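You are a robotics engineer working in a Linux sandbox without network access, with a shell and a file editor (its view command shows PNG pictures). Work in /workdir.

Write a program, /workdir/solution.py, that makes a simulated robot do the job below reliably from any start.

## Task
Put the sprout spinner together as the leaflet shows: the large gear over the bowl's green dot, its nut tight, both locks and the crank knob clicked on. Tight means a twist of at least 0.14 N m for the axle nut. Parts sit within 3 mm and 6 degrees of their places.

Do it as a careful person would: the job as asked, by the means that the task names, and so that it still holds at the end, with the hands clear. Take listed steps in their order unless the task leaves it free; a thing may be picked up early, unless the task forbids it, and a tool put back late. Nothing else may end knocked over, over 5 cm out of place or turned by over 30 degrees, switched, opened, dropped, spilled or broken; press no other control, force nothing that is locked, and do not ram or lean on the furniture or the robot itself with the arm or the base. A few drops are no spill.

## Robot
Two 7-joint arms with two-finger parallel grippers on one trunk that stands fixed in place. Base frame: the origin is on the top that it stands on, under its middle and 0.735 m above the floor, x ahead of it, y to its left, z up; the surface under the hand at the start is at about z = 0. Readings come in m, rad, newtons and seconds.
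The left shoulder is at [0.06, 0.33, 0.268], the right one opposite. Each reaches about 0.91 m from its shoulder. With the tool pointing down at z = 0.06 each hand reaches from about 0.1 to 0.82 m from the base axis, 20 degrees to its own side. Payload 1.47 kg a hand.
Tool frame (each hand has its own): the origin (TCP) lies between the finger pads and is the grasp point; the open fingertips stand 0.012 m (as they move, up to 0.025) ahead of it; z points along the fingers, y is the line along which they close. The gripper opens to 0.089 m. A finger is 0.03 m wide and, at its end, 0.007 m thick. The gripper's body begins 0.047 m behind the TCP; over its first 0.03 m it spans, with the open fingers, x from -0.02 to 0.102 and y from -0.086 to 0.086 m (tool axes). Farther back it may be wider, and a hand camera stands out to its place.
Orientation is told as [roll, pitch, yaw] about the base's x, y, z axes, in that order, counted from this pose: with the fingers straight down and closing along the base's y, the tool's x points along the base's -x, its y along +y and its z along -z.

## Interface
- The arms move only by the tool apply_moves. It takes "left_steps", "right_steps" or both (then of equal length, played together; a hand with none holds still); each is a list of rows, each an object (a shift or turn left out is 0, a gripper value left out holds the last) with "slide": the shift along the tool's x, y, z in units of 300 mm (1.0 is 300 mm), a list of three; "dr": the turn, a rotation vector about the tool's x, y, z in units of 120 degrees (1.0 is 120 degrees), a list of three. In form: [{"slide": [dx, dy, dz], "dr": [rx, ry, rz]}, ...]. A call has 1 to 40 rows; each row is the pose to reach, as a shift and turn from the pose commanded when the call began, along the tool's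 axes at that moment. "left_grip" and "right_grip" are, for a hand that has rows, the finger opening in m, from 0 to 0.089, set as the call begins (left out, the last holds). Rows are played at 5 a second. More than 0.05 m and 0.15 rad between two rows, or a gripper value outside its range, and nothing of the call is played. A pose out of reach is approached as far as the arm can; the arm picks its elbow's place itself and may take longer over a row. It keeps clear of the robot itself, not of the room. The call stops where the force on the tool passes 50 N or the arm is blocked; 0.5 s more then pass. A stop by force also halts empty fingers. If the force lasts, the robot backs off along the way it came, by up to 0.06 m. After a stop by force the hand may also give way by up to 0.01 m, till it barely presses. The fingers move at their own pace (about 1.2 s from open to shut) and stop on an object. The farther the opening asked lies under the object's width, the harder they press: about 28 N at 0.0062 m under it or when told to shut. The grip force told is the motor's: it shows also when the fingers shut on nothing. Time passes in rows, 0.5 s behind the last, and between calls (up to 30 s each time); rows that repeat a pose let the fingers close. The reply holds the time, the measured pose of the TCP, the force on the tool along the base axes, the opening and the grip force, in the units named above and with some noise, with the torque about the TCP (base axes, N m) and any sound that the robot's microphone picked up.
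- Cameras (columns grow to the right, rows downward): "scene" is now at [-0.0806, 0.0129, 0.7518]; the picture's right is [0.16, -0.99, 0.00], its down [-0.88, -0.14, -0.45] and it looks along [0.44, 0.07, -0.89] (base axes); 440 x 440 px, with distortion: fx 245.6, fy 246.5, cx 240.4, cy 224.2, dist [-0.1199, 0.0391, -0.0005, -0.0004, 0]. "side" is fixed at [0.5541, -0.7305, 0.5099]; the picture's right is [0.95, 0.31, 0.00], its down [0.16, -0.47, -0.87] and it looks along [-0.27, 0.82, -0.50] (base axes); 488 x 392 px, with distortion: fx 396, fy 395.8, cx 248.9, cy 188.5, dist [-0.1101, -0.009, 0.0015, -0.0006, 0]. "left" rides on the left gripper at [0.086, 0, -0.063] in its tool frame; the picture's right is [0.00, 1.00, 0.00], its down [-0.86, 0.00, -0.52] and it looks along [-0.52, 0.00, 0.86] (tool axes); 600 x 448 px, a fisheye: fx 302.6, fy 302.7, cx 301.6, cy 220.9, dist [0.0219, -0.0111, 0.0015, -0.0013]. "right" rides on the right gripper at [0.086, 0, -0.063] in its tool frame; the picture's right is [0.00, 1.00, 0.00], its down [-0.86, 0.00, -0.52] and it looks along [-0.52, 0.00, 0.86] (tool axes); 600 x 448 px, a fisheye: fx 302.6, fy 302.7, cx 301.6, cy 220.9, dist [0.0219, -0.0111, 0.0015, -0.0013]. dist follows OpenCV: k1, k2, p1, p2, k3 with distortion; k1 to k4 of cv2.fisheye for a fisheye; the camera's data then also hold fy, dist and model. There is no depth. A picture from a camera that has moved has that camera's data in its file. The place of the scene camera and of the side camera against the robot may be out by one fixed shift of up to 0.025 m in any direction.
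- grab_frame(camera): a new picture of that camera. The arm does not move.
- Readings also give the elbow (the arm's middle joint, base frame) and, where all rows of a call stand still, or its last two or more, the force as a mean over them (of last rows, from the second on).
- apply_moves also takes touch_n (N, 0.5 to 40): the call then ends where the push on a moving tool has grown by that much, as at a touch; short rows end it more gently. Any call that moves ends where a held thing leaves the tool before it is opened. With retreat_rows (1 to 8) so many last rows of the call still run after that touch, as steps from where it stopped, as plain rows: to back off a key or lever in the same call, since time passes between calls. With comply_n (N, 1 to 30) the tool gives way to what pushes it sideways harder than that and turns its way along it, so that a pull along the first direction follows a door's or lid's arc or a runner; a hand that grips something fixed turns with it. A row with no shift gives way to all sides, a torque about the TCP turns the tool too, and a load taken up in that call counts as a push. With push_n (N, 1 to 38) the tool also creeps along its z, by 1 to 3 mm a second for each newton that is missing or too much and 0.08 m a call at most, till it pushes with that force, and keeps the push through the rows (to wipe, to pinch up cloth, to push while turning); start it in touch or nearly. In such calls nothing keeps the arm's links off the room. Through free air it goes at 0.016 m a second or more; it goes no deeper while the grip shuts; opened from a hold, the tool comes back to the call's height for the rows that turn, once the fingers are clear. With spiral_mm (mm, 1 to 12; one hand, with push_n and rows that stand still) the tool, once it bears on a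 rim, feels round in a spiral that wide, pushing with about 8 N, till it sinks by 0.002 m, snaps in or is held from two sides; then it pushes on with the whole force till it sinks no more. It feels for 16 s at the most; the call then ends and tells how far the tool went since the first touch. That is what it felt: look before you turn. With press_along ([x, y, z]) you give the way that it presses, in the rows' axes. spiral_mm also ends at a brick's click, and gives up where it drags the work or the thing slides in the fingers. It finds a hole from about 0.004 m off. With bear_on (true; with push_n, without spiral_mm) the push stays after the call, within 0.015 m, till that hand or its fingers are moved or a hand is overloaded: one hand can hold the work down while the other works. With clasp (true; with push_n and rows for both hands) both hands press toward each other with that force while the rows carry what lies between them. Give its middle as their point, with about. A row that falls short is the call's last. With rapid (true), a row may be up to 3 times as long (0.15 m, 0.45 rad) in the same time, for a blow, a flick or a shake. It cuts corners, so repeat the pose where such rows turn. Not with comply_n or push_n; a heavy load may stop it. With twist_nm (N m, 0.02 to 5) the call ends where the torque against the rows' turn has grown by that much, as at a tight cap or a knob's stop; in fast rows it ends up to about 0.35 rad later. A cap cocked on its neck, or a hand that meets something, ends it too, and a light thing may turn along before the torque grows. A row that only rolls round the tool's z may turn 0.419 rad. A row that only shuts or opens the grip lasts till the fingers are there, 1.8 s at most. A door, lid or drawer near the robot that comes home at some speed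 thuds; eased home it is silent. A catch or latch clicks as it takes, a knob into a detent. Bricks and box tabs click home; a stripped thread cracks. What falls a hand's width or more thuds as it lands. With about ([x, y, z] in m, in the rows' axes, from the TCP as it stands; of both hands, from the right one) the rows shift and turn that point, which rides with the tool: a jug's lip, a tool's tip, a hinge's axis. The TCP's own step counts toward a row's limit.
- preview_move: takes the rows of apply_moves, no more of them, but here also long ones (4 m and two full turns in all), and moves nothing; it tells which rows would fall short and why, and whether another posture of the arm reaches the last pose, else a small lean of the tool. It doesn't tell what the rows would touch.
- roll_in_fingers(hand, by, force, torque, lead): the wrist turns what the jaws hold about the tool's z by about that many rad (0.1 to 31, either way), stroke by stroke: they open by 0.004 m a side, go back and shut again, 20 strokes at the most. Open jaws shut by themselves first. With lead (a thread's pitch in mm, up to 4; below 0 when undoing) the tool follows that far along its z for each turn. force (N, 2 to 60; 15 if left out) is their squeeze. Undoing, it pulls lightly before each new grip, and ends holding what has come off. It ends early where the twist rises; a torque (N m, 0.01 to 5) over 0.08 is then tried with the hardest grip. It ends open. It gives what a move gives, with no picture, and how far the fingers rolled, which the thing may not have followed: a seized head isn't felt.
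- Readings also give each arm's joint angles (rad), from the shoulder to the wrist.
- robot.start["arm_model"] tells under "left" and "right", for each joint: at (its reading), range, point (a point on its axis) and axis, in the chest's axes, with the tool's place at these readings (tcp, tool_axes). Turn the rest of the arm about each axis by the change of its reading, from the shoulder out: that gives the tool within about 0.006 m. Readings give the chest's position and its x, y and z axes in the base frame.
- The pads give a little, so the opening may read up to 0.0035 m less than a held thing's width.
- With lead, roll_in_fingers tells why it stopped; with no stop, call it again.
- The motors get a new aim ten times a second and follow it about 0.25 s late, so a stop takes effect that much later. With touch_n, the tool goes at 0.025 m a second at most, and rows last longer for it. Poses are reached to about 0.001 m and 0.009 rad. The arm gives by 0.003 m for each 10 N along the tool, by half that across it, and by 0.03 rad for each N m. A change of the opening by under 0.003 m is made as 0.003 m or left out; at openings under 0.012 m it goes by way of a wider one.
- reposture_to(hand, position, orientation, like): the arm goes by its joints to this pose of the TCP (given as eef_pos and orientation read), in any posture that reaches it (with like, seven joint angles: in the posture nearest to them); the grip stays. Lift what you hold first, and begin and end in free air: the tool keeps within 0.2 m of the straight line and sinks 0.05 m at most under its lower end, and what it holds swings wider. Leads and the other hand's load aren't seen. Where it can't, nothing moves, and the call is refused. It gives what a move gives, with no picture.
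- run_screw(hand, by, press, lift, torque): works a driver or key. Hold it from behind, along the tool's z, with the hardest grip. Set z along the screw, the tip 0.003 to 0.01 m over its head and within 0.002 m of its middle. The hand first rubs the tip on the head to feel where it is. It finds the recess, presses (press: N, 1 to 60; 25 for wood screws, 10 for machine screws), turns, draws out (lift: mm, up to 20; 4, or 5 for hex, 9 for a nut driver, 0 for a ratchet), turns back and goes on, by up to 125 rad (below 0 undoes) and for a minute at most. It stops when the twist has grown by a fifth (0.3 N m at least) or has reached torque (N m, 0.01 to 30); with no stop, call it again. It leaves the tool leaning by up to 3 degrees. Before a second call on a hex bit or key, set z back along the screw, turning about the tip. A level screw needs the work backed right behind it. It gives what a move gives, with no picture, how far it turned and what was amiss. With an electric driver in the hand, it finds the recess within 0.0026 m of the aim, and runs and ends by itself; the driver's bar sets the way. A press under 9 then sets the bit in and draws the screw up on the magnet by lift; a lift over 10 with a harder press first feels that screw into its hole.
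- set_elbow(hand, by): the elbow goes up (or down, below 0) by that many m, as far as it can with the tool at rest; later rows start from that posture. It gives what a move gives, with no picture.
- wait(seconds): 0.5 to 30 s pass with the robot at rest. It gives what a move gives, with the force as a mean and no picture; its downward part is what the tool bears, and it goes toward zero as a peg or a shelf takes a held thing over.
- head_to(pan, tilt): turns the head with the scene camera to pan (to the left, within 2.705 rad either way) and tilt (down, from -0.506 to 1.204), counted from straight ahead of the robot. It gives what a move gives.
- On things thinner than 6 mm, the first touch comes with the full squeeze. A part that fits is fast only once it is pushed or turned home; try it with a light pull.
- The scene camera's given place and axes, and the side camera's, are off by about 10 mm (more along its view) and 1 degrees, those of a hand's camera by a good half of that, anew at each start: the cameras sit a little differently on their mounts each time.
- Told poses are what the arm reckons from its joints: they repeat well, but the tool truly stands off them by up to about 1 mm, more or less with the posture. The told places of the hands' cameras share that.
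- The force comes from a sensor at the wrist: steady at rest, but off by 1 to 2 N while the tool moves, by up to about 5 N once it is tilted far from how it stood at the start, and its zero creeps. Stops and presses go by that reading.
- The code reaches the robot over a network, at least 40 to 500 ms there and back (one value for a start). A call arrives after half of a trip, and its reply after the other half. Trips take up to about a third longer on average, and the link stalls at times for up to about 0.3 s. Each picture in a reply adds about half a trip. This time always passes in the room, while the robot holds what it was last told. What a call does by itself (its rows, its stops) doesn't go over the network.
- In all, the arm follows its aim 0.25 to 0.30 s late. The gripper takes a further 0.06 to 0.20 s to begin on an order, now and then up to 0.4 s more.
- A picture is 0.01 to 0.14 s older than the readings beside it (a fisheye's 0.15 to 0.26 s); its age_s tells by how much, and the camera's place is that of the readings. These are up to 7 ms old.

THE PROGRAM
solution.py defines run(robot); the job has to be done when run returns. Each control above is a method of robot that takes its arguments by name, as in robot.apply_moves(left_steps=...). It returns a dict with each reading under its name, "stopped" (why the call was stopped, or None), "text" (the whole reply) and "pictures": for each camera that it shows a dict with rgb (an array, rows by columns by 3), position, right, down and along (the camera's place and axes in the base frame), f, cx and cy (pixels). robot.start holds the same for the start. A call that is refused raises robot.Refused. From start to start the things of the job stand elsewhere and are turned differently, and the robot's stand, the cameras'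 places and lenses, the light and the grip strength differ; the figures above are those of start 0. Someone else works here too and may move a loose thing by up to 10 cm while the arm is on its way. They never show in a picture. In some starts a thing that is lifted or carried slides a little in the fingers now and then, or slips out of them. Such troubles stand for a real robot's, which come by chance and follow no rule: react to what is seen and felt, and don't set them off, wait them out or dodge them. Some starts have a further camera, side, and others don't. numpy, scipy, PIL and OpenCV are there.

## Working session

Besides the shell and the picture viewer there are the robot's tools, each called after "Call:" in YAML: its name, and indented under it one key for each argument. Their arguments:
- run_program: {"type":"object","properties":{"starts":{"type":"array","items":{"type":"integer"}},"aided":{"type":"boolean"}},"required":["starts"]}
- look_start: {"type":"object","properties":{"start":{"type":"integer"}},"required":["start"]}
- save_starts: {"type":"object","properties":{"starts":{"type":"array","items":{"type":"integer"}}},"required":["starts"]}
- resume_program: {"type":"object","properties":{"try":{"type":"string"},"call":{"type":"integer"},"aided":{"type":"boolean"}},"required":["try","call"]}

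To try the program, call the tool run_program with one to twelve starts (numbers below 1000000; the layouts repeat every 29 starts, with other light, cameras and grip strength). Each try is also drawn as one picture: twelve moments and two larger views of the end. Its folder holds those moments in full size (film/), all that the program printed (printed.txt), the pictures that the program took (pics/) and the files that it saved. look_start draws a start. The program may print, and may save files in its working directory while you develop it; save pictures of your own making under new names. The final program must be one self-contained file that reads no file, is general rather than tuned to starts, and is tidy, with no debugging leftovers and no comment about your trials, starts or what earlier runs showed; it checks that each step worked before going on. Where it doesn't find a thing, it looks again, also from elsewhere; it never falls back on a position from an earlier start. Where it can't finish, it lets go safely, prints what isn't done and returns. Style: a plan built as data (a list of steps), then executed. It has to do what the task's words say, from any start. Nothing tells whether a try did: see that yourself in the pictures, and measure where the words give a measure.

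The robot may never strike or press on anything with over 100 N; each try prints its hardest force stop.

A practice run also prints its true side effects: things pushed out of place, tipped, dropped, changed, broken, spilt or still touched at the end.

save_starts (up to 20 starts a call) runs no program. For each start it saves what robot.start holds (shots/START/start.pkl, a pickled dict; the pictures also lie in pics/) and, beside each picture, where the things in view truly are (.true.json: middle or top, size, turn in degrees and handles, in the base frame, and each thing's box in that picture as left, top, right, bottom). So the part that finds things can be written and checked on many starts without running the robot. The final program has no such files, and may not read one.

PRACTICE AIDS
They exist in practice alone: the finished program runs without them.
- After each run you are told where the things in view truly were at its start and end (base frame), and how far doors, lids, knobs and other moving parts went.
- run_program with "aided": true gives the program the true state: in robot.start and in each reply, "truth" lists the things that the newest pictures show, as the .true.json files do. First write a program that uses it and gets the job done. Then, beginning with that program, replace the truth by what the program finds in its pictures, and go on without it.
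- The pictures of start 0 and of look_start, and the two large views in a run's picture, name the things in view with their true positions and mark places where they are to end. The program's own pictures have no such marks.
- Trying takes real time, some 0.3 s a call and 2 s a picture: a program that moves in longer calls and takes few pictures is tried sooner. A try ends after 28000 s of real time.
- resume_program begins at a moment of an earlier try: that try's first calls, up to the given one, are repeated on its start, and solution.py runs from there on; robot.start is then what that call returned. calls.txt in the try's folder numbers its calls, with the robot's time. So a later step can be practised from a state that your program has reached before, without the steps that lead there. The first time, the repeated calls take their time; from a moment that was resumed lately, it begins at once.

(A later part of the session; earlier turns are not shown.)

```bash
cd /workdir; ls; ls dev dev/src; wc -l dev/src/*.py
```

```text
dev
log.txt
pics
runs
shots
solution.py
start0
view
dev:
D.py
S.py
build.py
c1.py
cal0.pkl
cal0l.pkl
calls.py
e1.py
e10.py
e11.py
e12.py
e13.py
e14.py
e2.py
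e20.py
e21.py
e3.py
e4.py
e5.py
e6.py
e7.py
e8.py
e9.py
geo.py
kin.py
m2.py
m3.py
m4.py
meas.py
mock.py
mont.py
pp.sh
pv.py
rec.py
src
t10.py
t11.py
t12.py
t13.py
t14.py
t15.py
t16.py
t17.py
t18.py
t19.py
t2.py
t20.py
t21.py
t22.py
t23.py
t24.py
t25.py
t26.py
t27.py
t28.py
t29.py
t3.py
t30.py
t31.py
t32.py
t33.py
t34.py
t4.py
t5.py
t6.py
truths.py
vz.py
xlib.py
xlib2.py

dev/src:
00_head.py
10_geometry.py
20_kinematics.py
30_parts.py
40_views.py
50_fitting.py
55_finding.py
60_room.py
70_motion.py
80_looking.py
   24 dev/src/00_head.py
  158 dev/src/10_geometry.py
  115 dev/src/20_kinematics.py
  140 dev/src/30_parts.py
  135 dev/src/40_views.py
  169 dev/src/50_fitting.py
  156 dev/src/55_finding.py
   63 dev/src/60_room.py
  247 dev/src/70_motion.py
   21 dev/src/80_looking.py
 1228 total
```

```bash
cd /workdir/dev/src; cat 00_head.py 10_geometry.py 20_kinematics.py
```

```text
"""Puts the sprout spinner together with two arms.

PLAN, at the end of this file, lists the leaflet's steps. For each step the robot finds the part in its hand
cameras, plans a grip that suits both the part's resting place and its seat (setting it down in between where
none does), fits the part by feel and then checks it. Lengths are in metres unless a table says millimetres.
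"""
import copy
import functools
import itertools
import math
from dataclasses import dataclass, field

import cv2
import numpy as np
from scipy import ndimage
from scipy.spatial.transform import Rotation

MM = 0.001
DEG = math.pi / 180
X, Y, Z = np.eye(3)


class Trouble(Exception):
    """An action did not have the effect it should have."""
# ---------------------------------------------------------------- geometry

def length(v):
    return np.linalg.norm(v, axis=-1)


def unit(v):
    return np.asarray(v, float) / np.maximum(length(v), 1e-12)[..., None]


def dot(a, b):
    return np.sum(a * b, -1)


def wrap(angle, period=2 * math.pi):
    return (angle + period / 2) % period - period / 2


def ramp(value, zero, one):
    """Goes from 0 to 1 while the value goes from `zero` to `one`."""
    return np.clip((value - zero) / (one - zero), 0, 1)


def circle(count):
    return np.arange(count) * 2 * math.pi / count


def heading(angle):
    return np.stack([np.cos(angle), np.sin(angle), np.zeros_like(angle)], -1)


def turn(axis, angle):
    """Rotation matrices about one axis, for an angle or an array of them."""
    angle = np.asarray(angle, float)[..., None, None]
    x, y, z = unit(axis)
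    k = np.array([[0, -z, y], [z, 0, -x], [-y, x, 0]])
    return np.eye(3) + np.sin(angle) * k + (1 - np.cos(angle)) * (k @ k)


def apply(R, v):
    return (R @ np.asarray(v)[..., None])[..., 0]


def angle_about(axis, a, b):
    """The turn about the axis that takes a toward b."""
    return np.arctan2(dot(axis, np.cross(a, b)), dot(a, b) - dot(a, axis) * dot(b, axis))


def angle_between(a, b):
    return math.acos(np.clip(unit(a) @ unit(b), -1, 1))


def pose(R=np.eye(3), p=np.zeros(3)):
    """Homogeneous matrices from rotations and positions."""
    T = np.zeros(np.broadcast_shapes(np.shape(R)[:-2], np.shape(p)[:-1]) + (4, 4))
    T[..., :3, :3], T[..., :3, 3], T[..., 3, 3] = R, p, 1
    return T


def shift(v):
    return pose(p=v)


def spin(axis, angle):
    return pose(turn(axis, angle))


def twist(v):
    """The pose made of a shift v[:3] and a rotation vector v[3:]."""
    return pose(Rotation.from_rotvec(v[3:]).as_matrix(), v[:3])


def untwist(T):
    return np.r_[T[:3, 3], Rotation.from_matrix(T[:3, :3]).as_rotvec()]


def inverse(T):
    return np.linalg.inv(T)


def carry(T, points):
    """Points given in the frames T, in the frame that T is given in."""
    points = np.asarray(points, float)
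    if points.ndim == 1:
        return apply(T[..., :3, :3], points) + T[..., :3, 3]
    return points @ T[..., :3, :3].swapaxes(-1, -2) + T[..., None, :3, 3]


def place_of(T):
    return T[..., :3, 3]


def axis_of(T):
    return T[..., :3, 2]


def yaw_of(T):
    return math.atan2(T[1, 0] - T[0, 1], T[0, 0] + T[1, 1])


def tilt_of(T):
    return angle_between(axis_of(T), Z)


def levelled(T):
    return pose(turn(Z, yaw_of(T)), place_of(T))


def about(point, T):
    """The motion T, made about a point instead of the origin."""
    return shift(point) @ T @ shift(-np.asarray(point))


def line(start, end, step, swing):
    """Poses from just after `start` to `end`, at most `step` and `swing` apart."""
    way = untwist(inverse(start) @ end)
    count = max(1, math.ceil(length(way[:3]) / step), math.ceil(length(way[3:]) / swing))
    return [start @ twist(way * (i + 1) / count) for i in range(count)]


@dataclass(frozen=True)
class Solid:
    """An upright frustum, in millimetres, drawn out to a rounded box by `core` and hollow if it has a `wall`."""
    z: tuple
    r: tuple
    at: tuple = (0, 0)
    core: tuple = (0, 0)
    wall: float = 0

    def distance(self, points):
        p = points / MM
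        (z0, z1), (r0, r1) = self.z, self.r
        dx, dy = abs(p[..., 0] - self.at[0]) - self.core[0], abs(p[..., 1] - self.at[1]) - self.core[1]
        side = np.hypot(np.maximum(dx, 0), np.maximum(dy, 0)) + np.minimum(np.maximum(dx, dy), 0)
        side = side - r0 - (r1 - r0) * ramp(p[..., 2], z0, z1)
        if self.wall:
            side = np.maximum(side, -self.wall - side)
        end = np.maximum(z0 - p[..., 2], p[..., 2] - z1)
        return (np.hypot(np.maximum(side, 0), np.maximum(end, 0)) + np.minimum(np.maximum(side, end), 0)) * MM

    def rims(self):
        """Points round the lower and the upper edge, and the outward direction at each."""
        (a, b), radius = self.core, max(self.r)
        steps = math.ceil(2 + 1.5 * math.sqrt(radius))
        cores, outs = [], []
        for quarter, (start, end) in enumerate(zip([(a, -b), (a, b), (-a, b), (-a, -b)],
                                                   [(a, b), (-a, b), (-a, -b), (a, -b)])):
            straight = np.linspace(start, end, math.ceil(math.dist(start, end) / 4), endpoint=False)
            cores += [*straight, *[end] * steps]
            outs += [quarter] * len(straight) + [quarter + i / steps for i in range(steps)]
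        outs = heading(np.array(outs) * math.pi / 2)
        cores = np.c_[np.add(cores, self.at), np.zeros(len(outs))]
        return np.stack([(cores + r * outs + z * Z) * MM for z, r in zip(self.z, self.r)]), outs


def rod(z0, z1, r0, r1=None, **more):
    return Solid((z0, z1), (r0, r1 or r0), **more)
# ---------------------------------------------------------------- the robot's shape and kinematics

FINGERS_DOWN = np.diag([-1.0, 1.0, -1.0])
WIDEST = 0.0888
PAD_HALF_WIDTH = 15 * MM

# Balls that fill a finger: x, outward from the pad, back from the tip, radius (mm).
FINGER = [(x, 3.5, back + (1.5 if abs(x) > 10 else 0), 3.5) for back in (3.5, 8, 12.5) for x in (-11.5, -6, 0, 6, 11.5)]
FINGER += [(x, 6, back, 6) for back in (21, 29, 37) for x in (-9, 0, 9)]
FINGER += [(x, out, back, r) for out, back, r in ((7, 47, 8), (16, 56, 10), (26, 65, 11), (30, 75, 12)) for x in (-8, 8)]
# Balls that fill the gripper's body, its plug and its camera: x, y, z in the tool frame, radius (mm).
BODY = [(0, y, -76, 26) for y in (-30, 0, 30)] + [(0, y, z, 38) for y in (-22, 22) for z in (-110, -140)]
BODY += [(0, 0, -175, 46), (0, 0, -215, 48), (0, 0, -255, 50), (50, 0, -100, 18)]
BODY += [(-47, y, z, 15) for y in (-8, 8) for z in (-89, -108)]
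BODY += [(x, y, z, 14) for x in (78, 94) for y in (-10, 10) for z in (-66, -88)]
HAND_BULK = np.array([(0, 0, -20, 65), (30, 0, -85, 90), (0, 0, -170, 60), (0, 0, -240, 60)]) * MM


def fingertip(gap):
    """How far the tips stand ahead of the TCP: the fingers swing on links as they open."""
    return math.sqrt(0.055 ** 2 - (gap / 2 - 0.009) ** 2) - 0.0297


def finger_balls(gap):
    x, out, back, radius = np.array(FINGER).T * MM
    return np.concatenate([np.c_[x, side * (gap / 2 + out), fingertip(gap) - back, radius] for side in (-1, 1)])


def hand_balls(*gaps):
    return np.concatenate([np.array(BODY) * MM] + [finger_balls(gap) for gap in gaps])


def moved_balls(T, balls):
    centres = carry(T, balls[:, :3])
    return np.concatenate([centres, np.broadcast_to(balls[:, 3:], centres.shape[:-1] + (1,))], -1)


class Chain:
    """Kinematics of one arm. The inverse keeps the elbow upright over the line from shoulder to wrist."""

    def __init__(self, model, chest, axes):
        axes = np.array(axes)
        self.low, self.high = np.array(model['range']).T
        self.point = np.array(chest) + np.array(model['point']) @ axes
        self.axis = unit(np.array(model['axis']) @ axes)
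        self.tool = pose(Rotation.from_matrix((np.array(model['tool_axes']) @ axes).T).as_matrix(),
                         np.array(chest) + np.array(model['tcp']) @ axes)
        to_zero = np.array(self.links(-np.array(model['at'])))
        self.point = apply(to_zero[:, :3, :3], self.point) + place_of(to_zero)
        self.axis, self.tool = apply(to_zero[:, :3, :3], self.axis), to_zero[6] @ self.tool
        self.shoulder, _, upper, elbow, wrist, _, _ = self.point
        fore = wrist + dot(elbow - wrist, self.axis[4]) * self.axis[4]
        self.column = np.array([[*self.shoulder[:2], z, 0.058] for z in np.linspace(0.03, self.shoulder[2], 7)])
        out = self.axis[1] * np.sign(self.axis[1] @ self.shoulder)
        self.inner = [(1, self.shoulder + t * (upper - self.shoulder) - aside * out, 0.06)
                      for t, aside in ((0, 0), (0, 0.07), (0.3, 0.06), (0.45, 0), (0.7, 0))]
        self.outer = [(2, elbow + aside * out, 0.05) for aside in (-0.052, 0, 0.052)]
        self.outer += [(2, self.shoulder + 0.85 * (upper - self.shoulder) - 0.02 * out, 0.055)]
        self.outer += [(3, (elbow + fore) / 2 + 0.15 * (wrist - fore) + 0.065 * out, 0.04)]
        self.outer += [(3, fore + t * (wrist - fore) + aside * out, 0.055)
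                       for t, aside in ((0.3, 0.035), (0.35, 0), (0.6, 0), (0.8, 0))]
        self.outer += [(4, wrist + aside * out, 0.05) for aside in (-0.02, 0.04)]

    def links(self, q):
        """For postures q, each link's motion away from the zero posture."""
        motions = [about(self.point[j], spin(self.axis[j], q[..., j])) for j in range(7)]
        return list(itertools.accumulate(motions, np.matmul))

    def forward(self, q):
        return self.links(q)[6] @ self.tool

    def balls(self, q):
        """Balls that fill the upper arm, and balls that fill the arm from the elbow to the wrist."""
        links = self.links(q)
        return [np.concatenate([moved_balls(links[j], np.r_[p, r][None]) for j, p, r in group], -2)
                for group in (self.inner, self.outer)]

    def solve(self, tools, q7):
        """The postures that bring the wrist to its place for given last joints, and by how much each is askew."""
        a, (S, _, _, E, W, _, G) = self.axis, self.point
        hand = tools @ inverse(self.tool) @ about(G, spin(a[6], -q7))
        reach, pitch_axis, roll_axis = carry(hand, W) - S, hand[..., :3, :3] @ a[5], hand[..., :3, :3] @ a[6]
        with np.errstate(invalid='ignore'):
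            bend = np.arccos((dot(reach, reach) - dot(W - E, W - E) - dot(E - S, E - S)) / (2 * length(W - E) * length(E - S)))
        q4 = angle_about(a[3], W - E, E - S) % (2 * math.pi) + bend
        q1 = angle_about(a[0], E - S, reach)
        q2 = angle_about(a[1], turn(a[3], q4) @ (W - E) + E - S, apply(turn(a[0], -q1), reach))
        to_forearm = turn(a[3], -q4) @ turn(a[1], -q2) @ turn(a[0], -q1)
        pitch_axis, roll_axis = apply(to_forearm, pitch_axis), apply(to_forearm, roll_axis)
        q5 = angle_about(a[4], a[5], pitch_axis)
        q6 = angle_about(a[5], a[6], apply(turn(a[4], -q5), roll_axis))
        return np.stack(np.broadcast_arrays(q1, q2, 0, q4, q5, q6, q7), -1), pitch_axis @ a[4]

    def strain(self, q):
        """How awkward postures are: wrist twisted, arm stretched, joints near their ends. Infinite if out of range."""
        room = np.minimum(q - self.low, self.high - q)
        strain = 0.3 * q[..., 4] ** 2 + 2 * (ramp(room, 0.35, 0) ** 2).sum(-1) + 3 * ramp(q[..., 3], 1.0, 0.4) ** 2
        return np.where((room > 0.08).all(-1) & (abs(q[..., 4]) < 2), strain, np.inf)

    def postures(self, tools):
        """The easiest posture for each tool pose; NaN where there is none."""
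        q7 = np.linspace(self.low[6], self.high[6], 33)
        askew = self.solve(tools[:, None], q7)[1]
        which, at = np.nonzero(askew[:, :-1] * askew[:, 1:] < 0)
        before, after = askew[which, at], askew[which, at + 1]
        found, askew = self.solve(tools[which], q7[at] + (q7[1] - q7[0]) * before / (before - after))
        strain, best = np.where(abs(askew) < 0.01, self.strain(found), np.inf), np.full((len(tools), 7), np.nan)
        for i in np.argsort(-strain):
            if np.isfinite(strain[i]):
                best[which[i]] = found[i]
        return best

    def posture(self, tool):
        q = self.postures(tool[None])[0]
        return q if np.isfinite(q).all() else None
```

```bash
cd /workdir/dev/src; cat 30_parts.py 40_views.py
```

```text
# ---------------------------------------------------------------- the parts

@dataclass(frozen=True)
class Ring:
    """A level circular edge, in millimetres, notched to some `depth` if it has `teeth`."""
    z: float
    r: float
    at: tuple = (0, 0)
    teeth: int = 0
    depth: float = 0

    @property
    def centre(self):
        return np.array([*self.at, self.z]) * MM

    def outline(self):
        """Points on the edge, and the stretch of edge that each stands for."""
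        if self.teeth:
            angles = (np.arange(self.teeth)[:, None] + [-0.35, -0.25, -0.1, 0.1, 0.25, 0.35]).ravel() / self.teeth
            radii = self.r - self.depth * np.tile([1, 0.55, 0, 0, 0.55, 1], self.teeth)
        else:
            angles = np.linspace(0, 1, 4 * math.ceil(2 + 1.5 * math.sqrt(self.r)), endpoint=False)
            radii = np.full(len(angles), self.r)
        corners = self.centre + radii[:, None] * heading(2 * math.pi * angles) * MM
        stretches = np.roll(corners, -1, 0) - corners
        return corners + stretches / 2 * bool(self.teeth), stretches


@dataclass(frozen=True)
class Band:
    """The stretch of a part that the fingers close on, in millimetres."""
    z: tuple
    width: float
    at: tuple = (0, 0)


@dataclass(frozen=True, eq=False)
class Kind:
    """The shape of a part, upright as in the finished spinner, with the origin in the middle of its foot.

    `marks` are spots of another colour (x, y, z, radius) that tell which way the part is turned.
    """
    name: str
    colour: str
    solids: tuple
    band: Band = None
    rings: tuple = ()
    metal: tuple = ()
    marks: tuple = ()
    eared: bool = False

    def skin(self):
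        """Points on the part's edges, as balls without a size."""
        points = np.concatenate([s.rims[0].reshape(-1, 3) for s in self.solids + self.metal])
        return np.c_[points, np.zeros(len(points))]

    def height(self):
        return max(s.z[1] for s in self.solids) * MM

    def middle(self):
        return Z * self.height / 2

    def radius(self):
        return max(max(s.r) for s in self.solids) * MM

    def extent(self):
        return length(self.skin[:, :3] - self.middle).max()

    @property
    def small(self):
        return self.radius < 0.02

    @property
    def teeth(self):
        return max([ring.teeth for ring in self.rings], default=0)

    def distance(self, points):
        return np.min([s.distance(points) for s in self.solids + self.metal], 0)

    def shows(self, points, eye):
        """Which points on the part the part itself does not hide from the eye."""
        sight = points + np.array([2.5, 5, 9, 14, 22])[:, None, None] * MM * unit(eye - points)
        return np.all([solid.distance(sight) > -0.4 * MM for solid in self.solids], (0, 1))


EARS = ((92, 0), (-92, 0))
AXLE = (0, -48)
CRANK = (25, 0)
GREEN_DOT = np.array([0, -72, 44]) * MM
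BOWL_MOUTH = rod(85, 85.5, 73)

BOWL = Kind('bowl', 'white',
            (rod(0, 85.5, 64, 79, wall=5.3), *[rod(79.5, 85.5, 0.5, at=(x, 0), core=(12, 11)) for x in (-90, 90)]),
            rings=(Ring(85.5, 79), Ring(85.5, 73.7)),
            metal=tuple(rod(85.5, 103, 3.75, at=ear) for ear in EARS), eared=True)
BASKET = Kind('basket', 'green', (rod(0, 60, 56, 67, wall=4), rod(0, 4, 56), rod(0, 20, 8.8), rod(20, 26, 4.3)),
              Band((5, 20), 17.6), rings=(Ring(60, 67), Ring(60, 63.3), Ring(20, 9)))
DISC = Kind('drive disc', 'white', (rod(6, 10, 67), rod(0, 6, 60), rod(10, 20, 7.5)),
            Band((22, 46), 9.4), rings=(Ring(9.8, 67), Ring(45.8, 4.7)), metal=(rod(20, 46, 4.6),))
LID = Kind('lid', 'blue',
           (rod(0, 2.4, 79), rod(2.4, 4, 79, 77.6), rod(4, 29, 1, at=(0, 33), core=(24, 5)),
            *[rod(0, 4, 11, at=ear) for ear in EARS], rod(0, 4, 0.5, core=(88, 8.5))),
           Band((6, 29), 12, at=(0, 33)), rings=(Ring(4, 5.5), *[Ring(4, 4.7, ear) for ear in EARS]),
           metal=(rod(4, 17.5, 5, at=AXLE), rod(17.5, 29, 3.4, at=AXLE)), marks=((*AXLE, 19, 4.5),), eared=True)
LOCK = Kind('lock', 'red', (rod(0, 18, 9), rod(18, 20, 9, 7.3)),
            Band((0, 18), 18), rings=(Ring(18, 9), Ring(20, 7.3), Ring(0, 9), Ring(0, 4.5)))
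SMALL_GEAR = Kind('small gear', 'yellow', (rod(0, 8, 14.5), rod(8, 19, 9.4)), Band((8, 19), 18.8),
                  rings=(Ring(19, 9.4), Ring(19, 4.5), Ring(0, 5), *[Ring(z, 15, teeth=10, depth=5.4) for z in (0, 8)]))
LARGE_GEAR = Kind('large gear', 'orange', (rod(0, 8, 37), rod(8, 14, 11)), Band((0, 8), 74.4),
                  rings=(Ring(14, 11), Ring(14, 5), Ring(0, 5.5), *[Ring(z, 37.3, teeth=28, depth=5.2) for z in (0, 8)]),
                  metal=(rod(8, 21, 3, at=CRANK),), marks=((*CRANK, 10, 2.8), (*CRANK, 21, 3)))
NUT = Kind('nut', 'white', (rod(12, 24.3, 12.3), rod(24.3, 26, 12.3, 11), rod(0, 12, 6.75)),
           Band((12, 24.3), 24.8), rings=(Ring(24.3, 12.3), Ring(12, 12.3), Ring(0, 6.75), Ring(0, 3.6)))
KNOB = Kind('knob', 'black', (rod(0, 10, 6.75), rod(10, 28, 6.75, 9.3), rod(28, 39, 9.3, 9.5), rod(39, 44, 9.5, 6.5)),
            Band((25, 40), 19))
PARTS = (BOWL, BASKET, LID, LARGE_GEAR, DISC, SMALL_GEAR, LOCK, LOCK, NUT, KNOB)


@dataclass(eq=False)
class Thing:
    kind: Kind
    pose: np.ndarray

    @property
    def middle(self):
        return carry(self.pose, self.kind.middle)

    @property
    def bottom(self):
        return carry(self.pose, self.kind.skin[:, :3])[:, 2].min()

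    @property
    def top(self):
        return carry(self.pose, self.kind.skin[:, :3])[:, 2].max()
# ---------------------------------------------------------------- pictures

WOOD = np.array([0.21, -0.27])
CHROMA_BINS = np.arange(-1, 1.01, 0.02)

# How much a pixel has each colour, from its log red/green (a) and log blue/green (b) against a grey thing.
COLOURS = {
    'wood': lambda a, b: ramp(a, 0.07, 0.12) * ramp(a, 0.55, 0.42) * ramp(b, -0.08, -0.14) * ramp(b, -0.72, -0.6),
    'board': lambda a, b: ramp(b - a, 0.14, 0.22) * ramp(b - a, 0.85, 0.65) * ramp(b, -0.02, 0.04),
    'blue': lambda a, b: ramp(b - a, 0.55, 0.95) * ramp(b, 0.15, 0.3),
    'green': lambda a, b: ramp(np.maximum(a, b), -0.1, -0.3),
    'yellow': lambda a, b: ramp(b + 1.6 * a, -0.08, -0.25) * ramp(a, -0.1, 0.05) * ramp(b, -0.15, -0.3),
    'orange': lambda a, b: ramp(a, 0.38, 0.6) * ramp(b, -0.25, -0.45) * ramp(a + 0.4 * b, 0, 0.15),
    'red': lambda a, b: ramp(a, 0.35, 0.7) * ramp(b + 0.25 * a, -0.2, 0.05),
    'white': lambda a, b: ramp(a, 0.16, 0.07) * ramp(b - a, 0.24, 0.1) * ramp(a, -0.18, -0.1),
}


@dataclass(eq=False)
class Camera:
    """What has been learnt about a camera: how it sits off its told place, and its colour cast."""
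    mount: np.ndarray = field(default_factory=pose)
    table_colours: np.ndarray = field(default_factory=lambda: np.zeros((len(CHROMA_BINS) - 1,) * 2))

    @property
    def cast(self):
        peak = np.unravel_index(ndimage.gaussian_filter(self.table_colours, 2).argmax(), self.table_colours.shape)
        return CHROMA_BINS[list(peak)] + 0.01 - WOOD


def sample(image, uv):
    uv = np.asarray(uv, np.float32)
    flat = uv.reshape(-1, uv.shape[-2], 2)
    values = cv2.remap(image, flat[..., 0], flat[..., 1], cv2.INTER_LINEAR)
    return values.reshape(uv.shape[:-1] + image.shape[2:])


def disk(radius):
    return cv2.getStructuringElement(cv2.MORPH_ELLIPSE, (2 * round(radius) + 1,) * 2)


def told_frame(picture):
    axes = Rotation.from_matrix(np.array([picture[k] for k in ('right', 'down', 'along')]).T)
    return pose(axes.as_matrix(), picture['position'])


class View:
    """One picture, with the robot's own limbs masked out."""

    def __init__(self, picture, camera, robot_balls):
        self.camera, self.lens = camera, {k: v for k, v in picture.items() if k != 'rgb'}
        self.told = told_frame(picture)
        self.fisheye = picture.get('model') == 'fisheye'
        self.rgb = picture['rgb']
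        self.smooth = cv2.GaussianBlur(self.rgb.astype(np.float32), (0, 0), 0.75)
        self.chroma = np.log((self.smooth[..., ::2] + 4) / (self.smooth[..., 1:2] + 4))
        self.seen = np.ones(self.rgb.shape[:2], np.float32)
        self.maps = {}
        self.mask(robot_balls)

    def mask(self, balls):
        rows, columns = np.indices(self.seen.shape)
        off_centre = np.hypot(columns - self.lens['cx'], rows - self.lens['cy']) / self.lens['f']
        if self.fisheye:
            self.seen[(off_centre > 1.07) | (rows > 0.86 * len(rows))] = 0
        local = carry(inverse(self.frame), balls[:, :3])
        ahead = local[:, 2] > np.maximum(1.5 * balls[:, 3], 0.4 * length(local))
        sizes = 1.2 * self.lens['f'] * balls[:, 3] / (length(local) if self.fisheye else local[:, 2]) + 2
        for (u, v), size in zip(self.project(balls[ahead, :3]), sizes[ahead]):
            cv2.circle(self.seen, (round(u), round(v)), round(size), 0, -1)
        self.seen = cv2.erode(self.seen, disk(2), borderValue=0)

    @property
    def frame(self):
        return self.told @ self.camera.mount

    @property
    def eye(self):
        return place_of(self.frame)

    def project(self, points):
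        local = (points - self.eye) @ self.frame[:3, :3]
        aside = np.maximum(length(local[..., :2]), 1e-9)
        angle, k = np.arctan2(aside, local[..., 2]), self.lens['dist']
        if self.fisheye:
            radius = angle * np.polyval([k[3], k[2], k[1], k[0], 1], np.minimum(angle, 1.3) ** 2)
        else:
            slope = np.tan(np.minimum(angle, 1.5))
            radius = slope * np.polyval([k[4], k[1], k[0], 1], np.minimum(slope, 1.3) ** 2)
        focal, centre = [self.lens['f'], self.lens['fy']], [self.lens['cx'], self.lens['cy']]
        return local[..., :2] * (radius / aside)[..., None] * focal + centre

    def scale(self, point):
        """Pixels per metre at a point."""
        return self.lens['f'] / length(point - self.eye)

    def sees(self, points):
        return sample(self.seen, self.project(np.atleast_2d(points))) > 0.99

    def learn_cast(self, table_points):
        """Counts the warm colours on the table top; the commonest is the wood's."""
        chroma = sample(self.chroma, self.project(table_points))[self.sees(table_points)]
        warm = chroma[chroma[:, 0] - chroma[:, 1] > 0.3]
        self.camera.table_colours += np.histogram2d(*warm.T, [CHROMA_BINS] * 2)[0]

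    def colour(self, name, closing=0):
        """A map from 0 to 1 of a colour, with notches up to `closing` pixels in radius filled."""
        if (name, closing) not in self.maps:
            if closing:
                share = cv2.morphologyEx(self.colour(name), cv2.MORPH_CLOSE, disk(closing))
            elif name == 'black':
                light = np.log(self.smooth.max(-1) + 4)
                share = ramp(cv2.morphologyEx(light, cv2.MORPH_BLACKHAT, np.ones((71, 71))), 0.5, 1.1) * ramp(light, 4.3, 3.8)
            elif name == 'bare':
                share = np.maximum(self.colour('wood'), self.colour('board'))
            else:
                share = COLOURS[name](*np.moveaxis(self.chroma - self.camera.cast, -1, 0))
                share *= 1 - self.colour('black') * (name == 'white')
            self.maps[name, closing] = share.astype(np.float32)
        return self.maps[name, closing]

    def silhouette(self, solids, T, grow=0):
        mask = np.zeros(self.seen.shape, np.uint8)
        for solid in solids:
            uv = np.clip(self.project(carry(T, solid.rims[0].reshape(-1, 3))), -2000, 2000)
            cv2.fillConvexPoly(mask, cv2.convexHull((uv * 16).astype(np.int32)), 1, shift=4)
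        return cv2.dilate(mask, disk(grow)) if grow else mask

    def without(self, hiders, window=None):
        """This view less the pixels that show any of these things, and less all outside the mouth of a `window` bowl."""
        view = copy.copy(self)
        view.seen = self.seen * self.silhouette([BOWL_MOUTH], window.pose) if window else self.seen.copy()
        for thing in hiders:
            view.seen[self.silhouette(thing.kind.solids + thing.kind.metal, thing.pose, 2) > 0] = 0
        return view
```

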